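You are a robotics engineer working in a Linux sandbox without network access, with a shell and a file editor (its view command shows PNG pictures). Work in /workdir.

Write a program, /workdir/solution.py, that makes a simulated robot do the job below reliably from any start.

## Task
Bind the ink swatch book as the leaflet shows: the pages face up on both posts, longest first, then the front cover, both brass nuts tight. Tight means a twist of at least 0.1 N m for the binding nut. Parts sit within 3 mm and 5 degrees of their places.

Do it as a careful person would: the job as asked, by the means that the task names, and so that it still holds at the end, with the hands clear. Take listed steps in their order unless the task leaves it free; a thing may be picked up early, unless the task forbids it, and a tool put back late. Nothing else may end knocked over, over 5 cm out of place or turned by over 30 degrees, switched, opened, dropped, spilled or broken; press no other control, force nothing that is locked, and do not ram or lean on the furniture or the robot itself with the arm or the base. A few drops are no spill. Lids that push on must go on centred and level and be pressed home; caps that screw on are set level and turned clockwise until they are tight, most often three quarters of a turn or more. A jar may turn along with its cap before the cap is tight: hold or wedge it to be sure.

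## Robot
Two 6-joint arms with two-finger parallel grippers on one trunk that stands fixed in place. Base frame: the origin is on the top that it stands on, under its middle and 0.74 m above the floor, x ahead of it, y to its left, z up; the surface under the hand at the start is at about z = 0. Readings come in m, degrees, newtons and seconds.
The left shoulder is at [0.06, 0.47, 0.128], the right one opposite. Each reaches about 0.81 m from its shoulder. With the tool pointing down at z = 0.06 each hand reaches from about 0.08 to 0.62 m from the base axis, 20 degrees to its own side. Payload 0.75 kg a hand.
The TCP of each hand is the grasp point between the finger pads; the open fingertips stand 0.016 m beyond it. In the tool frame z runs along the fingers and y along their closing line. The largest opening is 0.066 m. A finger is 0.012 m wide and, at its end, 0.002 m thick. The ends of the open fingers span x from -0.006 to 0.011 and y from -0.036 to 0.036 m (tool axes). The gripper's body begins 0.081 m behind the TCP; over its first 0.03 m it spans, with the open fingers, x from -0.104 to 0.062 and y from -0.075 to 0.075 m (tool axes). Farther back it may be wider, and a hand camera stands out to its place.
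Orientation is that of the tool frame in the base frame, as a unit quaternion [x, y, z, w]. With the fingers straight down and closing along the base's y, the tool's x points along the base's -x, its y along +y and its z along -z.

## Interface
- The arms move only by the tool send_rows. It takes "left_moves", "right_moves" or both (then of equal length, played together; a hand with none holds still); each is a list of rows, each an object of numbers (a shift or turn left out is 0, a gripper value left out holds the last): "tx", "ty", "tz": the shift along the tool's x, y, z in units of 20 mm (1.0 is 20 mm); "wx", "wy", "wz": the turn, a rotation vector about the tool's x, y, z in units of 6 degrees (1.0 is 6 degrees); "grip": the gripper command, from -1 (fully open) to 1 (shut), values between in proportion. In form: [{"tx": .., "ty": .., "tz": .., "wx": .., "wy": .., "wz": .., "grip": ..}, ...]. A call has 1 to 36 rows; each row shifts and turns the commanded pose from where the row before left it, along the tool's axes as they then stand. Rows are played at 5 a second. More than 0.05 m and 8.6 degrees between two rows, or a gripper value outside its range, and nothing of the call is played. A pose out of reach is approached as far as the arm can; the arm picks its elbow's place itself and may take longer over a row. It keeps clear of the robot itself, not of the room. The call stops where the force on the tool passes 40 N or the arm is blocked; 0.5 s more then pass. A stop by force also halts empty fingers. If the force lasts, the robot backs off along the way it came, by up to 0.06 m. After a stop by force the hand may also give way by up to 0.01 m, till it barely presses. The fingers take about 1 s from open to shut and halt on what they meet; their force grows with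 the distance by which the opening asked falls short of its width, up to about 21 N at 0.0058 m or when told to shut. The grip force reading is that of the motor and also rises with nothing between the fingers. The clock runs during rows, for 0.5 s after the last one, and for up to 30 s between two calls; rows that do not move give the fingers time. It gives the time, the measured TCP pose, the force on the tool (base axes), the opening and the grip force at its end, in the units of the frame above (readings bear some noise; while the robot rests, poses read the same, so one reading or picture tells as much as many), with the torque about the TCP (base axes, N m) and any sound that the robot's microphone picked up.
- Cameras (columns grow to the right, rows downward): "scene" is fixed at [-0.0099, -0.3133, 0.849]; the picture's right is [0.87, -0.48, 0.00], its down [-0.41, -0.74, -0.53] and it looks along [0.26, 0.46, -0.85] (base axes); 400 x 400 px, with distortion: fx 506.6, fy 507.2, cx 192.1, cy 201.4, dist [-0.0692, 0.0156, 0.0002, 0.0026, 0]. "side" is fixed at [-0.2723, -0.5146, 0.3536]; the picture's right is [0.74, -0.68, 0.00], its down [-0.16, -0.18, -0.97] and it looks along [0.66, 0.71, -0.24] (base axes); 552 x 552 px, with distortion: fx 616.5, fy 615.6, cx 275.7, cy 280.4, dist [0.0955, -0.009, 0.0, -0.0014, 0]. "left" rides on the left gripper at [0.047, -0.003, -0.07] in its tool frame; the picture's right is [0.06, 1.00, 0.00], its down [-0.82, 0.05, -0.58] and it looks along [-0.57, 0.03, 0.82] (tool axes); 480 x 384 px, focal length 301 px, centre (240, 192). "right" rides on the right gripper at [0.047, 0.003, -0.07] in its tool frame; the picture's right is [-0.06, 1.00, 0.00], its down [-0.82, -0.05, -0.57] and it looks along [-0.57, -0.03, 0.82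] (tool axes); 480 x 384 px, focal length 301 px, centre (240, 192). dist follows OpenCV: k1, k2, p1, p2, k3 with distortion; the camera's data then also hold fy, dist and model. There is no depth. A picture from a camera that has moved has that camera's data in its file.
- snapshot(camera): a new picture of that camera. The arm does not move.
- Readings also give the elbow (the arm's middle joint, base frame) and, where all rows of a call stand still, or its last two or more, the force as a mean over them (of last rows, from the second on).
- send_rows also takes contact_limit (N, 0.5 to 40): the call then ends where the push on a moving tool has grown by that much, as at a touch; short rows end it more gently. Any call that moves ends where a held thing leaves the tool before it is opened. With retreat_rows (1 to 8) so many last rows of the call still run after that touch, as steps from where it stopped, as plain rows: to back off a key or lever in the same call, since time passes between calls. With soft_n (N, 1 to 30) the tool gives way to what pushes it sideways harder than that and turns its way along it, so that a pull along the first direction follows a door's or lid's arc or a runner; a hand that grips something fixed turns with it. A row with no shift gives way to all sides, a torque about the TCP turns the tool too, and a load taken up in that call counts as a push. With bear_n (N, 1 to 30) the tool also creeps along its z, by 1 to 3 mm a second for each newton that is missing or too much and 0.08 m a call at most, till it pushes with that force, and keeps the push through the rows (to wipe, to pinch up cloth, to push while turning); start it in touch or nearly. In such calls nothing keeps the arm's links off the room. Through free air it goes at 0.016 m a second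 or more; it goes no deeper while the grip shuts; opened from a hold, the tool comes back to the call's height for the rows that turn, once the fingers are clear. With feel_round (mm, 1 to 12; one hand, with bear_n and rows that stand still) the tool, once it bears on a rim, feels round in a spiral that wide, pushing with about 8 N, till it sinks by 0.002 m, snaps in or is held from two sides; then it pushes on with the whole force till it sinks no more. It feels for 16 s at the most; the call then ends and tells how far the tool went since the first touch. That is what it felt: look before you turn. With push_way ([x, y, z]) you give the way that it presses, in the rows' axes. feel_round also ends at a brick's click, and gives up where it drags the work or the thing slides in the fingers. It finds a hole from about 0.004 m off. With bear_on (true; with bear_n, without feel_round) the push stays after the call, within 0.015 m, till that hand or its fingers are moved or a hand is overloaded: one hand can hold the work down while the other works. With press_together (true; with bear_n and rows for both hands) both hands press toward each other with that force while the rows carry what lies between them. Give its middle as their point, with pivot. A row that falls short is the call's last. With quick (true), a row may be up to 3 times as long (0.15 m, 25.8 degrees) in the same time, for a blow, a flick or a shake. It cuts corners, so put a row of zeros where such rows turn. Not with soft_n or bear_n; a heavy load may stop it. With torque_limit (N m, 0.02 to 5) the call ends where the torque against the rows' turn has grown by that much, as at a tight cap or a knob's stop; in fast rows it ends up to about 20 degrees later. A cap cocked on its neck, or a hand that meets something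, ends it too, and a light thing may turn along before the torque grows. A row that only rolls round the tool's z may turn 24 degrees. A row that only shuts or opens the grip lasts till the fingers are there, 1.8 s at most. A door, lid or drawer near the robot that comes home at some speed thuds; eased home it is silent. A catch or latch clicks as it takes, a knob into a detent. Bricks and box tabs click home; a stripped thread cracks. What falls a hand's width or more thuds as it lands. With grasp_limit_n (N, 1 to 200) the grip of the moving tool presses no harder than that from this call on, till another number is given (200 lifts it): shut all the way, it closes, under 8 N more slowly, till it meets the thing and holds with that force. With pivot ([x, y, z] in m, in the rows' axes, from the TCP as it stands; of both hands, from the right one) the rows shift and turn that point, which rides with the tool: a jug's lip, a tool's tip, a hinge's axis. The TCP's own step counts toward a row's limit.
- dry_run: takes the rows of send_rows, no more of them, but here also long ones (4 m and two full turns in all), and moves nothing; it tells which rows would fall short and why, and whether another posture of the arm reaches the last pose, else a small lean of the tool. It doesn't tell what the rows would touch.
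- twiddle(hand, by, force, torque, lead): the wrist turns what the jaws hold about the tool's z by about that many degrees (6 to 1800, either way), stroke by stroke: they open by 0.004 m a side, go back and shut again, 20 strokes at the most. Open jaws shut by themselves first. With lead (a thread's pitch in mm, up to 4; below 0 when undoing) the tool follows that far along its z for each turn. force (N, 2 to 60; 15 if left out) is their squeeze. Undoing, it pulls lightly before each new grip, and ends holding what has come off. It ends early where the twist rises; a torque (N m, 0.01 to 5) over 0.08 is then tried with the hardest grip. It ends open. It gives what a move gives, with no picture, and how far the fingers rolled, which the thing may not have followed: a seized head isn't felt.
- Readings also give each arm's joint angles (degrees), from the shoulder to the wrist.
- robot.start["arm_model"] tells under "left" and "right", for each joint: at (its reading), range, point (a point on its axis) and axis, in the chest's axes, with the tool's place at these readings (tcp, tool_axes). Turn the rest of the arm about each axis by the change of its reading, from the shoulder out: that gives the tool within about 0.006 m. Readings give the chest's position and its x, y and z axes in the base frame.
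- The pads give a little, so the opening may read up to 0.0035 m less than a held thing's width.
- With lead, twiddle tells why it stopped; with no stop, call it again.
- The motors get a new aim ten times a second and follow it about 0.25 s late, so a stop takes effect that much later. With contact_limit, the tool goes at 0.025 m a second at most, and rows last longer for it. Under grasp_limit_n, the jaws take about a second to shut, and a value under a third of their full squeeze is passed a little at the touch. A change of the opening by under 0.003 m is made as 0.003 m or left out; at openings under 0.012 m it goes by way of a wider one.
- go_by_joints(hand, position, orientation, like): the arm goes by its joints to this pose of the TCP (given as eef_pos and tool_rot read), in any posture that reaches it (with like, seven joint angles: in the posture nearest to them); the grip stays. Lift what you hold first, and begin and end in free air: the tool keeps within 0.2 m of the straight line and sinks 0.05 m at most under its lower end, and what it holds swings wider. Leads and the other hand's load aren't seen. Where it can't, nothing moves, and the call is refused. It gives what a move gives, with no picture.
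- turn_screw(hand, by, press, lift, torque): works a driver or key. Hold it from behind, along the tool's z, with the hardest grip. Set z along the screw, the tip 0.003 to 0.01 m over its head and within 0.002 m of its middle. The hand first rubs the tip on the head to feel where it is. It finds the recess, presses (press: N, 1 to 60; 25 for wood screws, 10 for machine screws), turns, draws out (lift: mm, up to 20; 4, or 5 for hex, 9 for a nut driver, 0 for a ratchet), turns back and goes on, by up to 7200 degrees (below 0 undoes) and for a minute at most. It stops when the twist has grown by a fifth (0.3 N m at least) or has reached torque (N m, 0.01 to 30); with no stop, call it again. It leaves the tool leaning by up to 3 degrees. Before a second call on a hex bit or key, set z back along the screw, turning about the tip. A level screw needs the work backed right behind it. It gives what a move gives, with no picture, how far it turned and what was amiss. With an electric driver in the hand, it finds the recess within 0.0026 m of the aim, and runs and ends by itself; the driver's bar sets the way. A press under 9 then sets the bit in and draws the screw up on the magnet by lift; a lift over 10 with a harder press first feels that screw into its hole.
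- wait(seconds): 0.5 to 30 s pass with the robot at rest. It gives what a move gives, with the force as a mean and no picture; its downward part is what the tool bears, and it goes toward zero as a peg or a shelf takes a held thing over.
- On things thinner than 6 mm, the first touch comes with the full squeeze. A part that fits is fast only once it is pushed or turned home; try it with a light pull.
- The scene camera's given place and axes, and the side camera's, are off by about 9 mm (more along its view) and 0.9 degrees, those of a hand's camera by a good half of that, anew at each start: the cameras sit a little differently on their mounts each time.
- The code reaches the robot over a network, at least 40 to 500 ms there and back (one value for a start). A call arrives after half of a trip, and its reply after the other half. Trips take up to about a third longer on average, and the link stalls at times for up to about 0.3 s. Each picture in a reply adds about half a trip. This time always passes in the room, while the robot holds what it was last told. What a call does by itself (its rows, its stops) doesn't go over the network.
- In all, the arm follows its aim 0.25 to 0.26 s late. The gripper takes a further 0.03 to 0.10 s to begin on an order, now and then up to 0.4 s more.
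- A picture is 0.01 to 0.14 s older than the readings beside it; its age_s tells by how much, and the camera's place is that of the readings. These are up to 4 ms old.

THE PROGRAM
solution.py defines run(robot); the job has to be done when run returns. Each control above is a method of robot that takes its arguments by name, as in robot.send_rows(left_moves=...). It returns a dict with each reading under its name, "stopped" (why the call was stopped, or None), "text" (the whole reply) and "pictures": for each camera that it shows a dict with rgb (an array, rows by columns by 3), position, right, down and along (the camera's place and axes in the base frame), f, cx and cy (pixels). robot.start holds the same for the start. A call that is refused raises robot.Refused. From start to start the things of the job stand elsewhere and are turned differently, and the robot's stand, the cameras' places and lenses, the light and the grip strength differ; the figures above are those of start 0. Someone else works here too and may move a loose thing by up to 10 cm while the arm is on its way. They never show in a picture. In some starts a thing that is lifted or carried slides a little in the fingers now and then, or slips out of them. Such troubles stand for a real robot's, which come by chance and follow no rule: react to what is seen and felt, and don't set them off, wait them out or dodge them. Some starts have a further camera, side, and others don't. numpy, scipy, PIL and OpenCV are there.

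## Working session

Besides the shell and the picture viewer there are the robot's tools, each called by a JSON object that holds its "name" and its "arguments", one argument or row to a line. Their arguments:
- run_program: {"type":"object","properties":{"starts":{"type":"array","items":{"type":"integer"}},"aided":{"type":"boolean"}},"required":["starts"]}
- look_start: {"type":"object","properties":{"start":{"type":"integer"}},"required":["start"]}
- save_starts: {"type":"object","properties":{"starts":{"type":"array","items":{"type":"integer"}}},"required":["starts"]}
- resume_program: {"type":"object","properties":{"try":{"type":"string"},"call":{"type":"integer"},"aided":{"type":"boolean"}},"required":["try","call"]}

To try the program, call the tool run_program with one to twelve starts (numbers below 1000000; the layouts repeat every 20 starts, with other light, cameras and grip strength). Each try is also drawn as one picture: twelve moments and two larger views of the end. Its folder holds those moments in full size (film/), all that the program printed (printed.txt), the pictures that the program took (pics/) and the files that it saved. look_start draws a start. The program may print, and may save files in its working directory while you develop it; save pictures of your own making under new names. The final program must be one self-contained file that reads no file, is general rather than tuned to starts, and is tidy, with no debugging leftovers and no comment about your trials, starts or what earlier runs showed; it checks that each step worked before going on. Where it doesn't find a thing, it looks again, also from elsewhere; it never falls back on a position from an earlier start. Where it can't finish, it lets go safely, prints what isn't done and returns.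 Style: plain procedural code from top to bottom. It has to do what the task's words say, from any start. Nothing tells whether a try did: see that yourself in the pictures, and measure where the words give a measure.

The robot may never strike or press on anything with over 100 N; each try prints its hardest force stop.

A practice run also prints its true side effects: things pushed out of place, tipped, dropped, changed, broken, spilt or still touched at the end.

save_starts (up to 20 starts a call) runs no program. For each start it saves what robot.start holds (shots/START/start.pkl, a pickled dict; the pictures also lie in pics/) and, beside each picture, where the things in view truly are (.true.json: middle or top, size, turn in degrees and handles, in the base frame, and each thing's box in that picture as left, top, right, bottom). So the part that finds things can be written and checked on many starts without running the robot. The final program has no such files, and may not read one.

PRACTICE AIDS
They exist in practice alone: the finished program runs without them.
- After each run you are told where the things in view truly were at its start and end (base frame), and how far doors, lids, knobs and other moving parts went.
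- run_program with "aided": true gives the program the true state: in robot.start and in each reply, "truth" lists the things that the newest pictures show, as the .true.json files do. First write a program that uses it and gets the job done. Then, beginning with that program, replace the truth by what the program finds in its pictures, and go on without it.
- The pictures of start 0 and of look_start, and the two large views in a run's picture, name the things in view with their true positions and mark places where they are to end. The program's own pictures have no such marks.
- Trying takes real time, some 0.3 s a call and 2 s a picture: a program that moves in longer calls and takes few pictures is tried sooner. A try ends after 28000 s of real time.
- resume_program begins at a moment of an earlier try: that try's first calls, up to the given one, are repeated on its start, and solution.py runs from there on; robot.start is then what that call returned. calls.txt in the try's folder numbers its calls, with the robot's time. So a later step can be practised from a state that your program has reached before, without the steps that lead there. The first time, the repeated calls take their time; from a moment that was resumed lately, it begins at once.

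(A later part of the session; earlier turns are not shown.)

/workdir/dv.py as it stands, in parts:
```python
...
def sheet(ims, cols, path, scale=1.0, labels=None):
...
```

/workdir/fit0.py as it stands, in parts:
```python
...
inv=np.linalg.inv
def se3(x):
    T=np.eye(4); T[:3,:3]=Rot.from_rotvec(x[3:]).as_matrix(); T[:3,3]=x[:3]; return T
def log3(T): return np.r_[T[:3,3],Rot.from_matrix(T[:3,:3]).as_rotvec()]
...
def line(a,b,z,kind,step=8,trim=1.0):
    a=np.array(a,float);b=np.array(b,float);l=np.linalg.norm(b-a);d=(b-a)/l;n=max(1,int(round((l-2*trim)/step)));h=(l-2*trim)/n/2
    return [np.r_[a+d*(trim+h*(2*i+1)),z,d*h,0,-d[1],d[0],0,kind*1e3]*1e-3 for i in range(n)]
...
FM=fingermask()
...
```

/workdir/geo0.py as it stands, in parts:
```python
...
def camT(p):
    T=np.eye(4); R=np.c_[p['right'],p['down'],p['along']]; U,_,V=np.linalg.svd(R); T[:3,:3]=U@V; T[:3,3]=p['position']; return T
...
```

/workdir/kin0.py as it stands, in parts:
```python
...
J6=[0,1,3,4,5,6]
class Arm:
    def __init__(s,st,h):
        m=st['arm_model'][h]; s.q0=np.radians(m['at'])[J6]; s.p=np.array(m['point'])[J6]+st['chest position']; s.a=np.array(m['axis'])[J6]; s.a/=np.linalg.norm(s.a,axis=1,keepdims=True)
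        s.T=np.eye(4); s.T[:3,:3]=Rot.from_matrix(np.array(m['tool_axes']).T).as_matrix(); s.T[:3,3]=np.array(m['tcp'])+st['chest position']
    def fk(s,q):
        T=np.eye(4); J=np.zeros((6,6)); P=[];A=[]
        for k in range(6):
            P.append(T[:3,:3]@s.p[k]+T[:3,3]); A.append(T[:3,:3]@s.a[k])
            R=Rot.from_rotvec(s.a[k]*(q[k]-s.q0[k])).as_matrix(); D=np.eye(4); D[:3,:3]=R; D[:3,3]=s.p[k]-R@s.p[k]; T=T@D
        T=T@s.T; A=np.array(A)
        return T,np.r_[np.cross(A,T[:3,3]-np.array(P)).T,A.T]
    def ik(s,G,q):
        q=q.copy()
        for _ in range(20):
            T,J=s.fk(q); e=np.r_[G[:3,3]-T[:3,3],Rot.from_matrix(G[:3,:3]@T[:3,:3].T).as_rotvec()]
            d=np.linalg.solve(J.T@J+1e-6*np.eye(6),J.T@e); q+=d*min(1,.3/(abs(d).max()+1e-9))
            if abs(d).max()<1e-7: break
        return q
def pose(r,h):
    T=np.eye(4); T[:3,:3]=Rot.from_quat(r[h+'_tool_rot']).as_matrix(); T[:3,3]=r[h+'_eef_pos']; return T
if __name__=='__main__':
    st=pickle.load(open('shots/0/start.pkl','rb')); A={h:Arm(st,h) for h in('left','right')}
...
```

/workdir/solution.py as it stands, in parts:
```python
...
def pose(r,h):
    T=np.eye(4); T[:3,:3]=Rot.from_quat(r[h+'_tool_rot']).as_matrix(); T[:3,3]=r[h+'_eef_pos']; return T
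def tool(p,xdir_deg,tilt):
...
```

View /workdir/v/a.png

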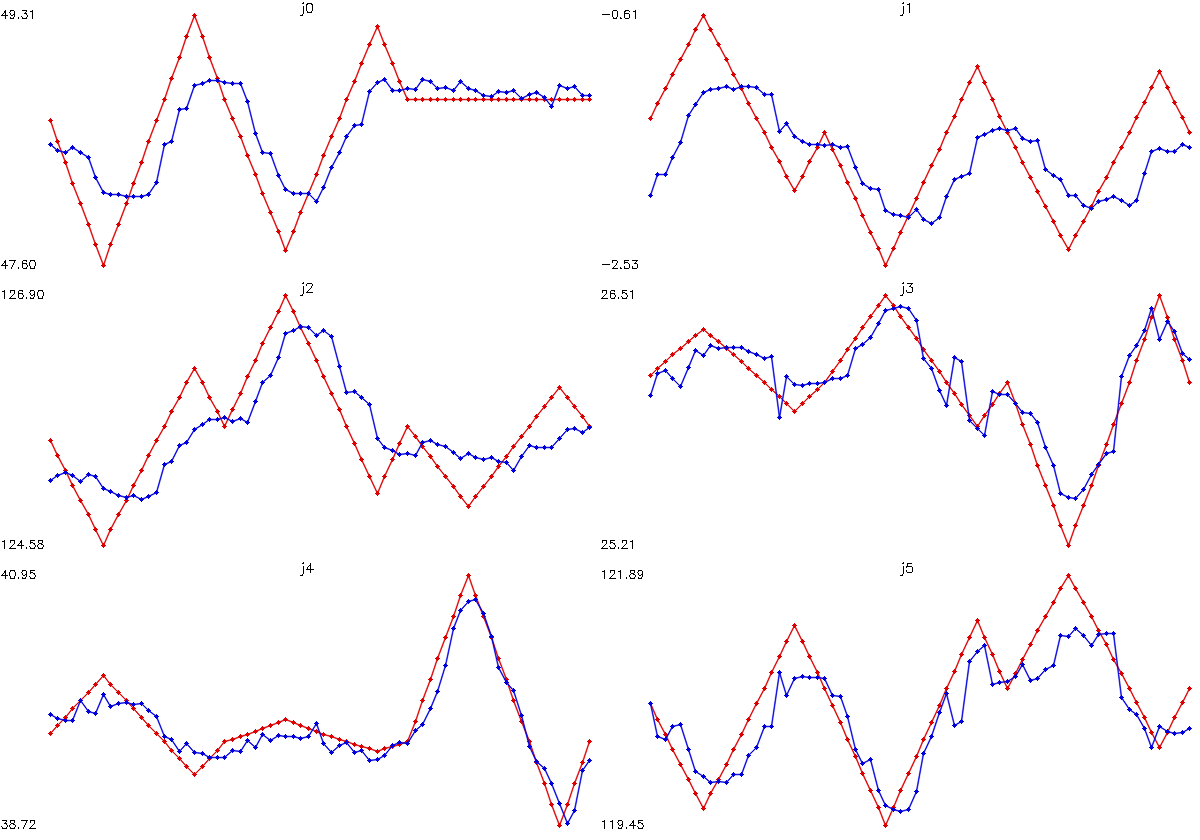

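```bash
cd /workdir
cat > g5.py <<'EOF'
from kin0 import *
from scipy.optimize import least_squares
st=pickle.load(open('shots/0/start.pkl','rb')); a=Arm(st,'left')
L=pickle.load(open('runs/002_start0/log.pkl','rb')); x,Ts=pickle.load(open('g3.pkl','rb'))
T0=np.eye(4); T0[:3,:3]=[[0,1,0],[-1,0,0],[0,0,1]]; T0[:3,3]=[0.258,0.13+0.082,0.006]
D={}
for e in L:
    if e['kind']=='move': m=e
    elif e['hand']=='left' and e['tag'] in Ts:
        M=pose(m['r'],'left'); q=a.ik(M,np.radians(m['r']['left_joint angles'])[J6]); C=camT(e['r']['pictures']['left'])
        D[e['tag']]=(q,inv(M)@C,T0@inv(Ts[e['tag']]))
for t,(q,X,C) in D.items(): print(t,X[:3,3]*1e3,Rot.from_matrix(X[:3,:3]).as_rotvec(degrees=True))
X0=D['red'][1]
def res(p):
    out=[]
    for t,(q,X,C) in D.items():
        E=log3(inv(a.fk(q+p[:6])[0]@X0@se3(p[6:12]))@C); out+=list(E[:3]*1e3)+list(np.degrees(E[3:])*3)
    return np.r_[out,p[:6]/.05*.3,p[6:9]/.004*.3,p[9:12]/.008*.3]
s=least_squares(res,np.zeros(12)); print(np.degrees(s.x[:6]),s.x[6:9]*1e3,np.degrees(s.x[9:]))
print(s.fun[:-12].reshape(-1,6)/[1,1,1,3,3,3])
EOF
python3 g5.py
```

```text
book160 [ 47.8   -3.06 -69.76] [-28.04 -26.3   83.42]
book110 [ 48.18  -3.04 -69.57] [-28.08 -26.36  83.56]
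book80 [ 47.96  -3.24 -69.56] [-28.08 -26.38  83.57]
step0 [ 48.39  -3.11 -69.87] [-28.13 -26.44  83.62]
step1 [ 48.19  -2.87 -69.72] [-28.08 -26.44  83.53]
blue [ 48.24  -2.7  -69.83] [-28.14 -26.36  83.66]
red [ 48.67  -3.68 -69.55] [-28.19 -26.39  83.66]
yellow [ 48.35  -3.44 -69.61] [-28.11 -26.38  83.62]
cover [ 48.1   -3.48 -69.63] [-28.17 -26.48  83.58]
nuts [ 47.86  -3.01 -70.07] [-28.18 -26.33  83.54]
[ 1.31 -0.06  0.6  -3.68  0.96 -1.07] [-12.32  -2.89  -4.65] [ 0.19 -0.23  0.04]
[[ 0.28  0.69  0.8   0.27  0.06 -0.22]
 [ 0.16  0.1   0.41  0.2  -0.01 -0.04]
 [ 0.02 -0.03  0.44  0.17 -0.02 -0.02]
 [ 0.05 -0.07 -0.01  0.1  -0.05  0.03]
 [ 0.05  0.04  0.27  0.18 -0.   -0.04]
 [-0.06 -0.29 -0.82 -0.18  0.08  0.15]
 [-0.19 -0.63 -0.92 -0.28 -0.11  0.13]
 [ 0.06  0.32 -0.93 -0.1  -0.09  0.08]
 [-0.22 -0.17  0.28 -0.25 -0.04 -0.07]
 [-0.22  0.03  0.46 -0.12  0.17 -0.  ]]
```

```bash
cd /workdir; mkdir -p src; cat > src/a_base.py <<'EOF'
"""Bind the ink swatch book: six pages and the front cover onto two posts, then two nuts.

Places are kept in the book's frame: origin at the back cover's flush end, on its centre line
and on the board; x along the cover, y toward the posts, z up. A sheet has the same frame on
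its top face, a nut has its frame in the middle of its top face.
"""
import cv2
import numpy as np
from numpy.linalg import inv, norm
from scipy.ndimage import gaussian_filter1d
from scipy.optimize import least_squares
from scipy.spatial.transform import Rotation

MM = 0.001
DEG = np.pi / 180

# The parts (mm), in the leaflet's order.
SHEETS = {"purple": 156, "blue": 148, "green": 140, "yellow": 132, "pink": 124, "red": 116,
          "cover": 106}
HOLES = np.array([[13.0, 15.0], [93.0, 15.0]])
SHEET_THICKNESS = 3 * MM
POST_TOP = 35 * MM
RAIL_TOP = 9 * MM
NUT_HEIGHT = 12 * MM
BOARD_TOP = 6 * MM
GRID_PITCH = 25.32
COLOURS = {"board": (72, 73, 77), "purple": (130, 72, 160), "blue": (48, 84, 142),
           "green": (58, 135, 72), "yellow": (195, 145, 38), "pink": (235, 155, 172),
           "red": (170, 40, 48), "cover": (50, 49, 52), "white": (230, 226, 215),
           "label": (222, 200, 148), "wood": (200, 162, 112), "brass": (170, 125, 42),
           "hole": (22, 22, 22)}

JOINTS = [0, 1, 3, 4, 5, 6]


class Unfinished(Exception):
    """A step that could not be done."""


# ---------------------------------------------------------------- poses

def pose(shift=(0, 0, 0), turn=(0, 0, 0)):
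    matrix = np.eye(4)
    matrix[:3, :3] = cv2.Rodrigues(np.array(turn, float))[0]
    matrix[:3, 3] = shift
    return matrix


def yawed(shift, yaw):
    return pose(shift, (0, 0, yaw))


def turn_of(matrix):
    return Rotation.from_matrix(matrix[:3, :3]).as_rotvec()


def yaw_of(matrix):
    return np.arctan2(matrix[1, 0], matrix[0, 0])


def tilt_of(matrix):
    return np.arccos(min(abs(matrix[2, 2]), 1.0))


def difference(start, end):
    """Shift and turn from start to end, in the axes of start."""
    step = inv(start) @ end
    return np.r_[step[:3, 3], turn_of(step)]


def between(start, end, share):
    step = difference(start, end) * share
    return start @ pose(step[:3], step[3:])


def apply(matrix, points):
    return np.asarray(points) @ matrix[:3, :3].T + matrix[:3, 3]


def from_axes(position, *axes):
    matrix = pose(position)
    matrix[:3, :3] = Rotation.from_matrix(np.column_stack(axes)).as_matrix()
    return matrix


def tool_down(position, heading, lean):
    """Fingers down, the camera's side toward heading, the fingertips leaning that way."""
    return yawed(position, heading) @ pose(turn=(np.pi, 0, 0)) @ pose(turn=(0, lean, 0))


EOF
cat > src/b_vision.py <<'EOF'
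# ---------------------------------------------------------------- models of the parts
# A model is an array of short edge pieces: middle, half length, the direction to the inner
# side, and the change of log colour toward that side (all zero for a thin light line).

def contrast(inner, outer):
    return np.log((np.array(COLOURS[inner]) + 15.0) / (np.array(COLOURS[outer]) + 15.0))


def line_pieces(start, end, height, change, step=8.0, trim=1.5):
    start, end = np.array(start, float), np.array(end, float)
    length = norm(end - start)
    way = (end - start) / length
    count = max(1, round((length - 2 * trim) / step))
    half = (length - 2 * trim) / count / 2
    return [np.r_[np.r_[start + way * (trim + half * (2 * i + 1)), height, way * half, 0,
                        -way[1], way[0], 0] * MM, change] for i in range(count)]


def outline_pieces(corners, height, change):
    return [piece for i, corner in enumerate(corners)
            for piece in line_pieces(corners[i - 1], corner, height, change)]


def box_pieces(x0, x1, y0, y1, change):
    return outline_pieces([(x0, y0), (x1, y0), (x1, y1), (x0, y1)], 0, change)


def circle_pieces(middle, radius, change, count):
    ways = [np.array([np.cos(a), np.sin(a)]) for a in np.arange(count) * 2 * np.pi / count]
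    return [np.r_[np.r_[middle + radius * way, 0, -way[1] * 2 * radius / count,
                        way[0] * 2 * radius / count, 0, -way, 0] * MM, change] for way in ways]


def sheet_model(name):
    length = SHEETS[name]
    if name == "cover":
        pieces = box_pieces(18, 88, -22, 0, contrast("label", name))
    else:
        pieces = (box_pieces(0, length, -26, 26, contrast(name, "board"))
                  + box_pieces(4, length - 12, -22, 4, contrast("white", name)))
    for hole in HOLES:
        pieces += circle_pieces(hole, 3.3, contrast("hole", name), 8)
    return np.array(pieces)


def nut_model():
    middle = np.zeros(2)
    return np.array(circle_pieces(middle, 11.8, contrast("brass", "board"), 24)
                    + circle_pieces(middle, 2.7, contrast("hole", "brass"), 12))


def jig_model():
    bracket = np.array([(-10.4, -36.4), (23.5, -36.4), (23.5, -26.6), (-0.5, -26.6),
                        (-0.5, 26.6), (23.5, 26.6), (23.5, 36.4), (-10.4, 36.4)])
    change = contrast("wood", "board")
    return np.array(outline_pieces(bracket, 3.5, change)
                    + outline_pieces((164, 0) - bracket, 3.5, change))


def grid_model():
    pieces = []
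    for x in 81.9 + GRID_PITCH * np.arange(-12, 13):
        for y in 59.8 + GRID_PITCH * np.arange(-5, 6):
            for end in ((x + GRID_PITCH, y), (x, y + GRID_PITCH)):
                pieces += line_pieces((x, y), end, 0, np.zeros(3), step=GRID_PITCH, trim=0.5)
    pieces = np.array(pieces)
    return pieces[(abs(pieces[:, 0] - 82 * MM) > 95 * MM) | (abs(pieces[:, 1]) > 37 * MM)]


MODELS = {name: sheet_model(name) for name in SHEETS}
MODELS.update(nut=nut_model(), jig=jig_model())
MODELS["board"] = np.vstack([MODELS["jig"], grid_model()])


# ---------------------------------------------------------------- finding models in pictures

def line_layer(rgb):
    """Thin light lines, in units of the picture's grain; nothing near strong edges."""
    grey = np.log(rgb.mean(axis=2) + 15)
    wide = cv2.GaussianBlur(grey, (0, 0), 2.5)
    lines = cv2.GaussianBlur(grey, (0, 0), 0.8) - wide
    slope = np.hypot(*np.gradient(wide))
    calm = cv2.dilate(slope, np.ones((7, 7), np.uint8)) < 0.02
    grain = 1.5 * np.median(abs(lines[calm])) + 0.0005 if calm.any() else 1.0
    return np.clip(lines / grain, -4, 4) * calm


def project(view, points):
    """Pixels of points given in the camera's frame."""
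    return points[..., :2] / np.maximum(points[..., 2:], MM) * view["f"] + view["centre"]


def hide(view, points):
    """A copy of the view in which the hull of these points (camera frame) is not looked at."""
    hull = cv2.convexHull(np.clip(project(view, points), -4000, 4000).astype(np.int32))
    return dict(view, free=cv2.fillConvexPoly(view["free"].copy(), hull, 0))


def is_free(view, pixels):
    height, width = view["free"].shape
    column, row = np.round(pixels).astype(int).T
    inside = (column >= 3) & (column < width - 3) & (row >= 3) & (row < height - 3)
    return inside & (view["free"][row.clip(0, height - 1), column.clip(0, width - 1)] > 0)


def edge_profiles(view, placed, model, reach):
    """How well each visible piece matches at each offset across it; 1 is a clear match."""
    middle = project(view, apply(placed, model[:, :3]))
    half = project(view, apply(placed, model[:, :3] + model[:, 3:6])) - middle
    inward = project(view, apply(placed, model[:, :3] + model[:, 6:9])) - middle
    shown = (is_free(view, middle) & is_free(view, middle + 0.7 * half)
             & is_free(view, middle - 0.7 * half))
    model, middle, half, inward = model[shown], middle[shown], half[shown], inward[shown]
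    across = half[:, ::-1] * (-1, 1) / (norm(half, axis=1, keepdims=True) + 1e-9)
    across *= np.sign((across * inward).sum(axis=1, keepdims=True))
    offsets = np.arange(-reach - 3, reach + 3.1, 0.5)
    if not len(model):
        return model, middle, across, offsets[6:-6], np.zeros((0, len(offsets) - 12))
    along = np.linspace(-1, 1, 25)
    spots = (middle[:, None, None] + along[:, None, None] * half[:, None, None]
             + offsets[:, None] * across[:, None, None]).astype(np.float32)
    values = cv2.remap(view["layers"], spots.reshape(len(model), -1, 2), None, cv2.INTER_LINEAR,
                       borderMode=cv2.BORDER_REPLICATE)
    values = values.reshape(len(model), len(along), len(offsets), 4).mean(axis=1)
    colour = values[..., :3] / (values[..., :3].mean(axis=1, keepdims=True) + 15)
    change = model[:, 9:]
    size = (change ** 2).sum(axis=1, keepdims=True)
    slope = np.einsum("nsc,nc->ns", gaussian_filter1d(colour, 1.8, axis=1, order=1), change)
    match = np.where(size > 0, 12 * slope / np.maximum(size, 1e-9), values[..., 3] / 2.5)
    return model, middle, across, offsets[6:-6], match[:, 6:-6]


def best_picture_shift(across, offsets, match):
    """The shift in the picture that lines up the most pieces."""
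    steps = offsets[::2]
    shifts = np.stack(np.meshgrid(steps, steps), axis=-1).reshape(-1, 2)
    shifts = shifts[norm(shifts, axis=1) <= offsets[-1]]
    index = np.round((shifts @ across.T - offsets[0]) * 2).astype(int)
    blurred = gaussian_filter1d(match.clip(0, 1), offsets[-1] / 4, axis=1)
    return shifts[blurred[np.arange(len(match)), index].sum(axis=1).argmax()]


def fit_model(view, guess, model, spread, reach=8):
    """Refine a model's pose in the camera's frame. spread: how far it may shift and turn.

    Returns the pose, the number of pieces that match and the share of those in view.
    """
    pivot = np.zeros(3)
    state = np.zeros(6)
    placed = guess
    for stage, radius in enumerate([reach, max(reach // 2, 4), 4, 3, 3]):
        seen, middle, across, offsets, match = edge_profiles(view, placed, model, radius)
        if len(seen) < 8:
            return guess, 0, 0.0
        expected = np.zeros(len(seen))
        if stage == 0:
            pivot = seen[:, :3].mean(axis=0)
            expected = across @ best_picture_shift(across, offsets, match)
        inner = match[:, 1:-1]
        peaks = (inner >= match[:, :-2]) & (inner > match[:, 2:]) & (inner > 0.2)
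        nearness = np.exp(-((offsets[1:-1] - expected[:, None]) / radius) ** 2)
        index = (peaks * np.tanh(inner) * nearness).argmax(axis=1) + 1
        before, peak, after = (match[np.arange(len(seen)), index + k] for k in (-1, 0, 1))
        found = offsets[index] + 0.25 * (before - after) / np.minimum(before - 2 * peak + after, -1e-9)
        trust = peaks.any(axis=1) * np.tanh(2 * peak.clip(0)) ** 2
        target = middle + np.where(trust > 0, found, 0)[:, None] * across
        misses = np.where(trust > 0, found - expected, 0)
        for width in np.geomspace(radius / 1.5, radius / 5, 4):
            weight = trust / (1 + (misses / width) ** 2) ** 2 / (width / 1.5) ** 2
            slopes = piece_slopes(view, placed, seen[:, :3], pivot, across)
            misses = ((target - project(view, apply(placed, seen[:, :3]))) * across).sum(axis=1)
            state += np.linalg.solve(slopes.T @ (slopes * weight[:, None]) + np.diag(spread ** -2.0),
                                     slopes.T @ (weight * misses) - state / spread ** 2)
            placed = guess @ pose(pivot + state[:3], state[3:]) @ pose(-pivot)
            misses = ((target - project(view, apply(placed, seen[:, :3]))) * across).sum(axis=1)
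    matched = int(((trust > 0) & (abs(misses) < 0.8)).sum())
    return placed, matched, matched / len(seen)


def piece_slopes(view, placed, points, pivot, across):
    """Pixels that each piece moves across itself per shift and turn of the model."""
    spots = apply(placed, points)
    depth = spots[:, 2:]
    push = np.c_[across, -(across * spots[:, :2] / depth).sum(axis=1)] * view["f"] / depth
    push = push @ placed[:3, :3]
    return np.c_[push, np.cross(points - pivot, push)]


def spread_of(shift, lift, tilt, yaw):
    return np.array([shift * MM, shift * MM, lift * MM, tilt * DEG, tilt * DEG, yaw * DEG])


def search_model(view, camera, model, height, middle, radius, yaws, cell=2 * MM):
    """Poses of a level model within radius of middle, the best first, each with its score."""
    centre = model[:, :3].mean(axis=0)
    margin = int(np.ceil(norm(model[:, :2] - centre[:2], axis=1).max() / cell)) + 1
    count = 2 * int(radius / cell) + 1
    ticks = (np.arange(2 * (count + 2 * margin)) - count - 2 * margin + 0.5) * cell / 2
    xs, ys = np.meshgrid(middle[0] + ticks, middle[1] + ticks)
    ground = np.stack([xs, ys, np.full_like(xs, height + centre[2])], axis=-1)
    pixels = project(view, apply(inv(camera), ground)).astype(np.float32)
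    top = cv2.remap(view["layers"][..., :3], pixels, None, cv2.INTER_LINEAR,
                    borderMode=cv2.BORDER_REPLICATE)
    free = cv2.remap(view["free"], pixels, None, cv2.INTER_NEAREST)[::2, ::2]
    top = np.log(cv2.GaussianBlur(cv2.resize(top, free.shape[::-1], interpolation=cv2.INTER_AREA),
                                  (0, 0), 0.7) + 15)
    slope_y, slope_x = np.gradient(top, axis=(0, 1))
    changes, kinds = np.unique(model[:, 9:], axis=0, return_inverse=True)
    fields = []
    for change in changes:
        dx, dy = (slope @ (change / (change @ change)).astype(np.float32) for slope in (slope_x, slope_y))
        scale = free / np.sqrt(dx ** 2 + dy ** 2 + 0.12 ** 2)
        fields.append((dx * scale, dy * scale))
    best, best_yaw = np.full((count, count), -1.0), np.zeros((count, count))
    for yaw in yaws:
        turn = yawed((0, 0, 0), yaw)
        cells = np.round(apply(turn, model[:, :3] - centre)[:, :2] / cell).astype(int) + margin
        score = np.zeros((count, count), np.float32)
        for (i, j), (nx, ny, _), kind in zip(cells, apply(turn, model[:, 6:9] / MM), kinds.ravel()):
            dx, dy = fields[kind]
            score += float(nx) * dx[j:j + count, i:i + count] + float(ny) * dy[j:j + count, i:i + count]
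        best_yaw[score > best] = yaw
        best = np.maximum(best, score)
    results = []
    for _ in range(4):
        j, i = np.unravel_index(best.argmax(), best.shape)
        spot = np.r_[middle[:2] + (np.array([i, j]) - count // 2) * cell, height]
        results.append((best[j, i] / len(model), yawed(spot, best_yaw[j, i]) @ pose(-centre * (1, 1, 0))))
        cv2.circle(best, (int(i), int(j)), int(6 * MM / cell), -1.0, -1)
    return results


EOF
cat > t1.py <<'EOF'
exec(open('src/a_base.py').read()+open('src/b_vision.py').read())
from dv import *
import time,json
from fit0 import FM
np.set_printoptions(precision=2,suppress=True,linewidth=170)
def mkview(p):
    rgb=p['rgb'].astype(np.float32)
    return dict(layers=np.dstack([rgb,line_layer(rgb)]).astype(np.float32),f=p['f'],centre=np.array([p['cx'],p['cy']])-.5,free=1-FM)
def draw(view,items,s=1):
    im=np.ascontiguousarray(view['layers'][...,:3].astype(np.uint8)); im=cv2.resize(im,None,fx=s,fy=s,interpolation=cv2.INTER_CUBIC)
    for placed,model in items:
        seen,mid,ac,off,m=edge_profiles(view,placed,model,3)
        for k in range(len(seen)):
            ok=m[k].max()>.2 and abs(off[m[k].argmax()])<=.8
            d=ac[k][::-1]*[-1,1]*2
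            cv2.line(im,tuple(np.int32((mid[k]-d+.5)*s)),tuple(np.int32((mid[k]+d+.5)*s)),(0,255,0) if ok else (255,0,0))
    return im
if __name__=='__main__':
    ims=[]
    for i in [3,4,7,10,12,13,15,9]:
        st=pickle.load(open(f'shots/{i}/start.pkl','rb')); p=st['pictures']['left']; v=mkview(p)
        C=from_axes(p['position'],p['right'],p['down'],p['along'])
        t=time.time(); items=[]
        r=search_model(v,C,MODELS['jig'],0.006,np.array([.3,.1]),.2,np.radians(np.arange(-120,-59,3)))
        print(i,[round(s,2) for s,_ in r],r[0][1][:3,3],np.degrees(yaw_of(r[0][1])),time.time()-t)
        T,n,sh=fit_model(v,inv(C)@r[0][1],MODELS['jig'],spread_of(10,10,3,5)); print('  jig',n,sh)
        T,n,sh=fit_model(v,T,MODELS['board'],spread_of(10,10,3,5)); print('  board',n,sh,time.time()-t)
        items.append((T,MODELS['board']))
        for name in ['red','cover','nut']:
            r=search_model(v,inv(T),MODELS[name],0.012,np.array([.08,.06]),.3,np.radians(np.arange(0,360,4)) if name!='nut' else [0])
            T2,n,sh=fit_model(v,T@r[0][1],MODELS[name],spread_of(10,3,1,5)); items.append((T2,MODELS[name]))
            print('  ',name,[round(s,2) for s,_ in r],(inv(T)@T2)[:3,3]*1e3,n,round(sh,2),round(time.time()-t,2))
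        ims.append(draw(v,items)[:260])
    sheet(ims,4,'v/a.png')
EOF
python3 t1.py
```

```text
3 [np.float64(0.42), np.float64(0.31), np.float64(0.29), np.float64(0.28)] [0.31 0.28 0.01] -96.00000000000001 0.0922389030456543
  jig 27 1.0
  board 109 0.545 0.1260974407196045
   red [np.float64(0.54), np.float64(0.31), np.float64(0.3), np.float64(0.29)] [-186.77   59.32   17.08] 60 0.91 0.69
   cover [np.float64(0.56), np.float64(0.54), np.float64(0.49), np.float64(0.49)] [ 79.16 268.86  12.12] 20 0.56 0.95
   nut [np.float64(0.87), np.float64(0.87), np.float64(0.5), np.float64(0.47)] [36.86 84.16 12.83] 29 0.81 1.0
4 [np.float64(0.49), np.float64(0.34), np.float64(0.33), np.float64(0.28)] [0.31 0.15 0.01] -90.0 0.06342482566833496
  jig 33 1.0
  board 126 0.6146341463414634 0.09835624694824219
   red [np.float64(0.56), np.float64(0.38), np.float64(0.36), np.float64(0.35)] [-188.18   59.88   15.09] 52 0.88 0.65
   cover [np.float64(0.82), np.float64(0.61), np.float64(0.59), np.float64(0.54)] [ 28.8  158.26  14.64] 29 0.91 0.93
   nut [np.float64(0.87), np.float64(0.76), np.float64(0.49), np.float64(0.49)] [30.86 71.82 10.68] 33 0.92 0.97
7 [np.float64(0.64), np.float64(0.52), np.float64(0.5), np.float64(0.4)] [0.33 0.17 0.01] -90.0 0.06463313102722168
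  jig 56 1.0
  board 157 0.6855895196506551 0.1127023696899414
   red [np.float64(0.41), np.float64(0.29), np.float64(0.28), np.float64(0.27)] [-188.48   59.77   14.9 ] 43 1.0 0.72
   cover [np.float64(0.58), np.float64(0.55), np.float64(0.53), np.float64(0.53)] [-14.69 333.56   8.3 ] 30 0.83 0.99
   nut [np.float64(0.86), np.float64(0.5), np.float64(0.45), np.float64(0.45)] [36.76 84.65 11.14] 32 0.89 1.02
10 [np.float64(0.6), np.float64(0.43), np.float64(0.41), np.float64(0.35)] [0.27 0.26 0.01] -87.0 0.0817101001739502
  jig 39 1.0
  board 165 0.5729166666666666 0.130204439163208
   red [np.float64(0.75), np.float64(0.43), np.float64(0.42), np.float64(0.4)] [-188.98   59.78   14.  ] 78 0.91 0.7
   cover [np.float64(0.95), np.float64(0.67), np.float64(0.62), np.float64(0.59)] [ 28.82 159.18  13.28] 35 0.97 0.97
   nut [np.float64(0.89), np.float64(0.85), np.float64(0.54), np.float64(0.48)] [36.64 86.06  8.94] 36 1.0 1.0
12 [np.float64(0.55), np.float64(0.38), np.float64(0.34), np.float64(0.34)] [0.31 0.16 0.01] -90.0 0.061861276626586914
  jig 33 1.0
  board 126 0.63 0.09666657447814941
   red [np.float64(0.42), np.float64(0.37), np.float64(0.33), np.float64(0.3)] [-187.69   60.1    16.5 ] 40 0.89 0.67
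   cover [np.float64(0.94), np.float64(0.67), np.float64(0.58), np.float64(0.57)] [ 28.81 158.83  13.52] 32 0.89 0.96
   nut [np.float64(0.86), np.float64(0.82), np.float64(0.52), np.float64(0.48)] [37.06 84.43 11.89] 34 0.94 0.99
13 [np.float64(0.49), np.float64(0.37), np.float64(0.36), np.float64(0.36)] [0.31 0.17 0.01] -93.0 0.059370994567871094
  jig 30 1.0
  board 133 0.5611814345991561 0.09746313095092773
   red [np.float64(0.73), np.float64(0.46), np.float64(0.44), np.float64(0.4)] [-188.11   60.19   14.83] 72 0.96 0.66
   cover [np.float64(0.76), np.float64(0.65), np.float64(0.62), np.float64(0.57)] [ 28.72 158.97  13.34] 27 0.96 0.91
   nut [np.float64(0.9), np.float64(0.87), np.float64(0.54), np.float64(0.48)] [127.09  85.51   9.76] 36 1.0 0.94
15 [np.float64(0.39), np.float64(0.32), np.float64(0.31), np.float64(0.31)] [0.31 0.17 0.01] -93.0 0.057915687561035156
  jig 29 1.0
  board 96 0.5303867403314917 0.0879981517791748
   red [np.float64(0.43), np.float64(0.35), np.float64(0.34), np.float64(0.3)] [-187.78   60.3    15.54] 38 0.84 0.62
   cover [np.float64(0.92), np.float64(0.63), np.float64(0.61), np.float64(0.59)] [ 28.88 158.96  13.51] 27 0.82 0.87
   nut [np.float64(0.87), np.float64(0.75), np.float64(0.5), np.float64(0.5)] [37.21 84.   12.86] 33 0.92 0.9
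9 [np.float64(0.41), np.float64(0.4), np.float64(0.34), np.float64(0.32)] [0.4  0.11 0.01] -96.00000000000001 0.06310653686523438
  jig 17 0.27419354838709675
  board 26 0.09187279151943463 0.10725927352905273
   red [np.float64(0.6), np.float64(0.51), np.float64(0.45), np.float64(0.39)] [-270.79  -92.78    0.62] 50 0.79 0.66
   cover [np.float64(0.88), np.float64(0.64), np.float64(0.56), np.float64(0.55)] [-65.51  24.    10.87] 31 0.94 0.92
   nut [np.float64(0.93), np.float64(0.9), np.float64(0.52), np.float64(0.51)] [ 48.78 -26.9    8.04] 36 1.0 0.95
```

View /workdir/v/a.png

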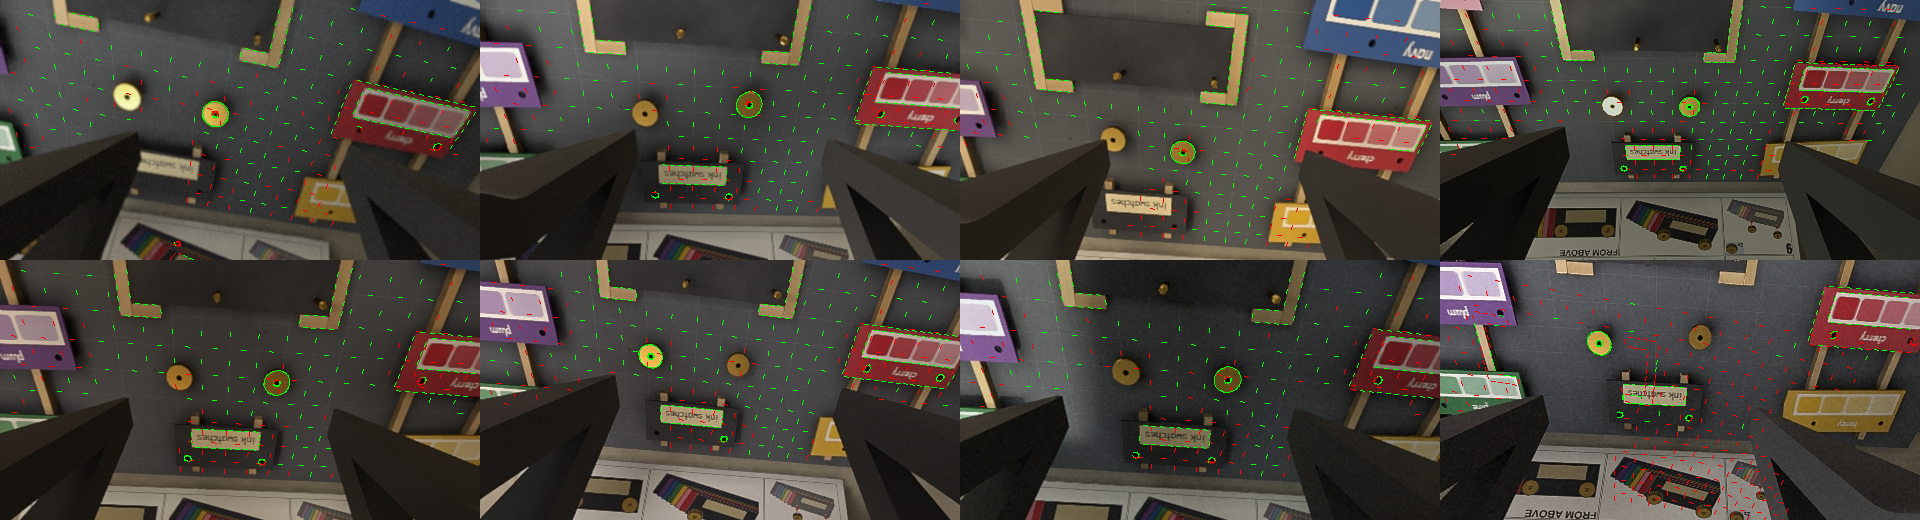

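```bash
cd /workdir
cat > src/c_arm.py <<'EOF'
# ---------------------------------------------------------------- the arms
# The readings come from the motors. Each arm learns from its own pictures of the board how
# they relate to the truth: where the book lies, the joints' offsets, the camera's seat.

DOUBT = np.r_[[50 * MM] * 2, 3 * MM, [0.3 * DEG] * 2, 15 * DEG,
              0.1 * DEG, [1.5 * DEG] * 2, [3 * DEG] * 3,
              [4 * MM] * 3, [0.6 * DEG] * 3,
              [1 * DEG] * 2, [3 * DEG] * 2]


def read_pose(reply, hand):
    matrix = pose(reply[hand + "_eef_pos"])
    matrix[:3, :3] = Rotation.from_quat(reply[hand + "_tool_rot"]).as_matrix()
    return matrix


def camera_of(picture):
    return from_axes(picture["position"], picture["right"], picture["down"], picture["along"])


def make_arm(robot, hand):
    start = robot.start
    model = start["arm_model"][hand]
    chest = np.array(start["chest position"])
    axes = np.array(model["axis"])[JOINTS]
    tool = read_pose(start, hand)
    arm = {"robot": robot, "hand": hand, "side": 1 if hand == "left" else -1,
           "zero": np.array(model["at"])[JOINTS] * DEG,
           "range": np.array(model["range"])[JOINTS] * DEG,
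           "points": np.array(model["point"])[JOINTS] + chest,
           "axes": axes / norm(axes, axis=1, keepdims=True),
           "tool": from_axes(model["tcp"] + chest, *model["tool_axes"]),
           "seat": inv(tool) @ camera_of(start["pictures"][hand]),
           "command": tool, "book": np.eye(4), "errors": np.zeros(len(DOUBT)),
           "trim": np.eye(4), "fixes": []}
    note_reply(arm, start)
    return arm


def forward(arm, joints):
    """The tool's pose and its Jacobian, in the base frame."""
    chain = np.eye(4)
    points, axes = [], []
    for point, axis, angle in zip(arm["points"], arm["axes"], joints - arm["zero"]):
        points.append(apply(chain, point))
        axes.append(chain[:3, :3] @ axis)
        link = pose(turn=axis * angle)
        link[:3, 3] = point - link[:3, :3] @ point
        chain = chain @ link
    tool = chain @ arm["tool"]
    return tool, np.r_[np.cross(axes, tool[:3, 3] - np.array(points)).T, np.array(axes).T]


def solve_joints(arm, target, joints, place=None):
    """Joints near the given ones that bring the tool to target, and the distance left."""
    joints = joints.copy()
    for _ in range(40):
        tool, jacobian = forward(arm, joints)
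        miss = difference(place(arm, joints) if place else tool, target)
        miss = np.r_[tool[:3, :3] @ miss[:3], tool[:3, :3] @ miss[3:]]
        if norm(miss) < 1e-5:
            break
        step = np.linalg.solve(jacobian.T @ jacobian + 1e-5 * np.eye(6), jacobian.T @ miss)
        joints += step / max(1, abs(step).max() / 0.3)
        joints[2] = max(joints[2], arm["range"][2, 0])
    return joints, norm(miss)


def modelled_tool(arm, joints, errors):
    levers = forward(arm, joints)[1][2, 1:5]
    true_joints = joints + errors[6:12] + np.r_[0, errors[18:] * levers, 0]
    return inv(arm["book"] @ pose(errors[:3], errors[3:6])) @ forward(arm, true_joints)[0]


def tool_at(arm, joints=None):
    """Where the tool truly is in the book's frame, now or at the given readings."""
    return modelled_tool(arm, arm["joints"] if joints is None else joints, arm["errors"]) @ arm["trim"]


def camera_seat(arm, errors=None):
    errors = arm["errors"] if errors is None else errors
    return pose(errors[12:15], errors[15:18]) @ arm["seat"]


def camera_at(arm):
    return tool_at(arm) @ camera_seat(arm)


def anchor(arm, camera):
    """Make the arm's model agree with a measured pose of its camera."""
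    arm["trim"] = inv(modelled_tool(arm, arm["joints"], arm["errors"])) @ camera @ inv(camera_seat(arm))


def learn(arm, camera):
    """Add a measured pose of the camera and estimate the arm's errors anew."""
    arm["fixes"].append((arm["joints"], camera))

    def misses(scaled):
        errors = scaled * DOUBT
        seat = camera_seat(arm, errors)
        rows = [difference(modelled_tool(arm, joints, errors) @ seat, seen) / spread_of(0.5, 0.5, 0.15, 0.15)
                for joints, seen in arm["fixes"]]
        return np.r_[np.ravel(rows), scaled]

    arm["errors"] = least_squares(misses, arm["errors"] / DOUBT, max_nfev=6).x * DOUBT
    anchor(arm, camera)


def note_reply(arm, reply):
    hand = arm["hand"]
    rough = np.array(reply[hand + "_joint angles"])[JOINTS] * DEG
    arm["joints"] = solve_joints(arm, read_pose(reply, hand), rough)[0]
    arm["gap"] = reply[hand + "_finger_gap"]
    arm["reply"] = reply


def play(arm, commands, **options):
    """Play commanded poses (base frame), one a row. Returns why it was stopped, if it was."""
    grip = options.pop("grip", None)
    for first in range(0, len(commands), 36):
        rows = []
        for command in commands[first:first + 36]:
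            step = difference(arm["command"], command) / np.repeat([20 * MM, 6 * DEG], 3)
            rows.append(dict(zip(("tx", "ty", "tz", "wx", "wy", "wz"), step.tolist())))
            if grip is not None:
                rows[-1]["grip"] = float(grip)
            arm["command"] = command
        reply = arm["robot"].send_rows(**{arm["hand"] + "_moves": rows}, **options)
        note_reply(arm, reply)
        if reply["stopped"]:
            arm["command"] = read_pose(reply, arm["hand"])
            return reply["stopped"]
    return None


def glide(arm, target, stride=25 * MM, **options):
    """Go straight to a commanded pose, starting and ending gently."""
    start = arm["command"]
    step = difference(start, target)
    count = int(np.ceil(max(norm(step[:3]) / stride, norm(step[3:]) / (5.4 * DEG), 1e-6)))
    shares = np.arange(1, count + 1) / count
    shares = shares ** 2 * (3 - 2 * shares)
    return play(arm, [between(start, target, share) for share in shares], **options)


def fingers_in_view(arm, view):
    """The view with the fingers blanked out."""
    outline = np.array([(13, 0, 19), (-9, 0, 19), (-30, 0, -45), (30, 0, -45), (30, 30, -45),
                        (-30, 30, -45), (13, 5, 19)]) * MM + (0, arm["gap"] / 2 - 2 * MM, 0)
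    for side in (1, -1):
        view = hide(view, apply(inv(camera_seat(arm)), outline * (1, side, 1)))
    return view


def take_view(arm):
    picture = arm["robot"].snapshot(camera=arm["hand"])["pictures"][arm["hand"]]
    rgb = picture["rgb"].astype(np.float32)
    view = {"layers": np.dstack([rgb, line_layer(rgb)]).astype(np.float32), "f": picture["f"],
            "centre": np.array([picture["cx"], picture["cy"]]) - 0.5,
            "free": np.ones(rgb.shape[:2], np.uint8)}
    return fingers_in_view(arm, view)


EOF
cat > src/dev.py <<'EOF'
import pickle as _pickle, traceback as _tb
LOG=[]
class _Proxy:
    def __init__(s,r): s.r=r; s.start=r.start; s.Refused=r.Refused
    def __getattr__(s,n):
        f=getattr(s.r,n)
        def g(**k):
            r=f(**k); LOG.append(dict(kind='call',name=n,args=k,r=r)); return r
        return g
def dlog(kind,**k): LOG.append(dict(kind=kind,**k))
_run=run
def run(robot):
    np.set_printoptions(precision=2,suppress=True,linewidth=200)
    LOG.append(dict(kind='start',r=robot.start))
    try: _run(_Proxy(robot))
    except Exception: _tb.print_exc(); print(_tb.format_exc())
    finally: _pickle.dump(LOG,open('log.pkl','wb'))
EOF
cat > exp_cal.py <<'EOF'
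def jig_fix(arm,radius,yaws,middle=None):
    view=take_view(arm); C=camera_at(arm)
    best=None
    for s,P in search_model(view,C,MODELS['jig'],0.0,np.array([.082,0]) if middle is None else middle,radius,yaws):
        T,n,sh=fit_model(view,inv(C)@P,MODELS['jig'],spread_of(10,10,3,5))
        T,n2,sh2=fit_model(view,T,MODELS['board'],spread_of(10,10,3,5))
        T,n2,sh2=fit_model(view,T,MODELS['board'],spread_of(10,10,3,5),4)
        if best is None or n2>best[0]: best=(n2,sh2,n,sh,s,T)
        if sh>.8 and sh2>.45: break
    print(arm['hand'],'jigfix',np.array(best[:5]),'miss',difference(C,inv(best[5]))/np.repeat([MM,DEG],3))
    return inv(best[5]),view
def grid_fix(arm):
    view=take_view(arm); C=camera_at(arm)
    T,n,sh=fit_model(view,inv(C),MODELS['board'],spread_of(5,5,1,1),10)
    T,n,sh=fit_model(view,T,MODELS['board'],spread_of(5,5,1,1),4)
    print(arm['hand'],'gridfix',n,round(sh,2),'miss',difference(C,inv(T))/np.repeat([MM,DEG],3))
    return inv(T),view,sh
def goto(arm,target):
    q,miss=solve_joints(arm,target,arm['joints'],tool_at)
    if miss>1e-3 or (q<arm['range'][:,0]+.05).any() or (q>arm['range'][:,1]-.05).any() or q[2]<20*DEG: print('unreachable'); return False
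    glide(arm,forward(arm,q)[0]); play(arm,[arm['command']]); return True
def park(arm): glide(arm,tool_down((0.28,0.40*arm['side'],0.2),-90*DEG*arm['side'],25*DEG))
def run(robot):
    L,R=make_arm(robot,'left'),make_arm(robot,'right')
    park(R)
    glide(L,tool_down((0.30,0.12,0.24),-90*DEG,30*DEG))
    L['book']=yawed((0.28,0.19,BOARD_TOP),-90*DEG)
    C,v=jig_fix(L,.2,np.arange(-30,31,3)*DEG)
    L['book']=L['book']@camera_at(L)@inv(C); b=L['book']; L['book']=yawed((b[0,3],b[1,3],BOARD_TOP),yaw_of(b)); learn(L,C)
    for arm in (L,R):
        h0=0 if arm is L else np.pi; sd=arm['side']
        if arm is R: R['book']=L['book']@pose(L['errors'][:3],L['errors'][3:6])
        u0=.07 if arm is L else .13
        for k,(p,dh,lean) in enumerate([((u0,0,.13),0,30),((u0+.03,0.02,.09),35,20),((u0+.03,0.02,.09),80,0),((u0,0.0,.1),135,5),((u0,0.0,.08),60,30),((u0,0,.08),0,5),((u0-.03,0,.06),0,25),((u0,.15,.06),0,25),((u0-sd*.23,.15,.06),0,25),((u0-sd*.23,-.04,.06),0,25),((u0-sd*.2,.06,.12),70,0),((u0+sd*.2,.0,.07),0,28),((u0,0.08,.06),90,0),((u0,0.08,.06),45,0),((u0,0.08,.06),150,0),((u0,0.0,.06),0,25)]):
            if not goto(arm,tool_down(p,h0+sd*dh*DEG,lean*DEG)): continue
            if k<5: C,v=jig_fix(arm,.05,np.arange(-15,16,3)*DEG)
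            else:
                C,v,sh=grid_fix(arm)
                if sh<.35: continue
            learn(arm,C); dlog('fix',hand=arm['hand'],q=arm['joints'],C=C,cmd=arm['command'])
        e=arm['errors']; print('ERR book',e[:3]*1e3,e[3:6]/DEG,'off',e[6:12]/DEG,'seat',e[12:15]*1e3,e[15:18]/DEG,'sag',e[18:]/DEG)
        dlog('arm',arm={k:v for k,v in arm.items() if k!='robot'})
        glide(arm,pose((0,0,.08))@arm['command']); park(arm)
EOF
cat > build.py <<'EOF'
import sys
parts=sys.argv[1:]
open('solution.py','w').write(''.join(open(p).read() for p in parts))
EOF
python3 build.py src/a_base.py src/b_vision.py src/c_arm.py exp_cal.py src/dev.py; python3 -c "import solution"
```

```text
(no output)
```

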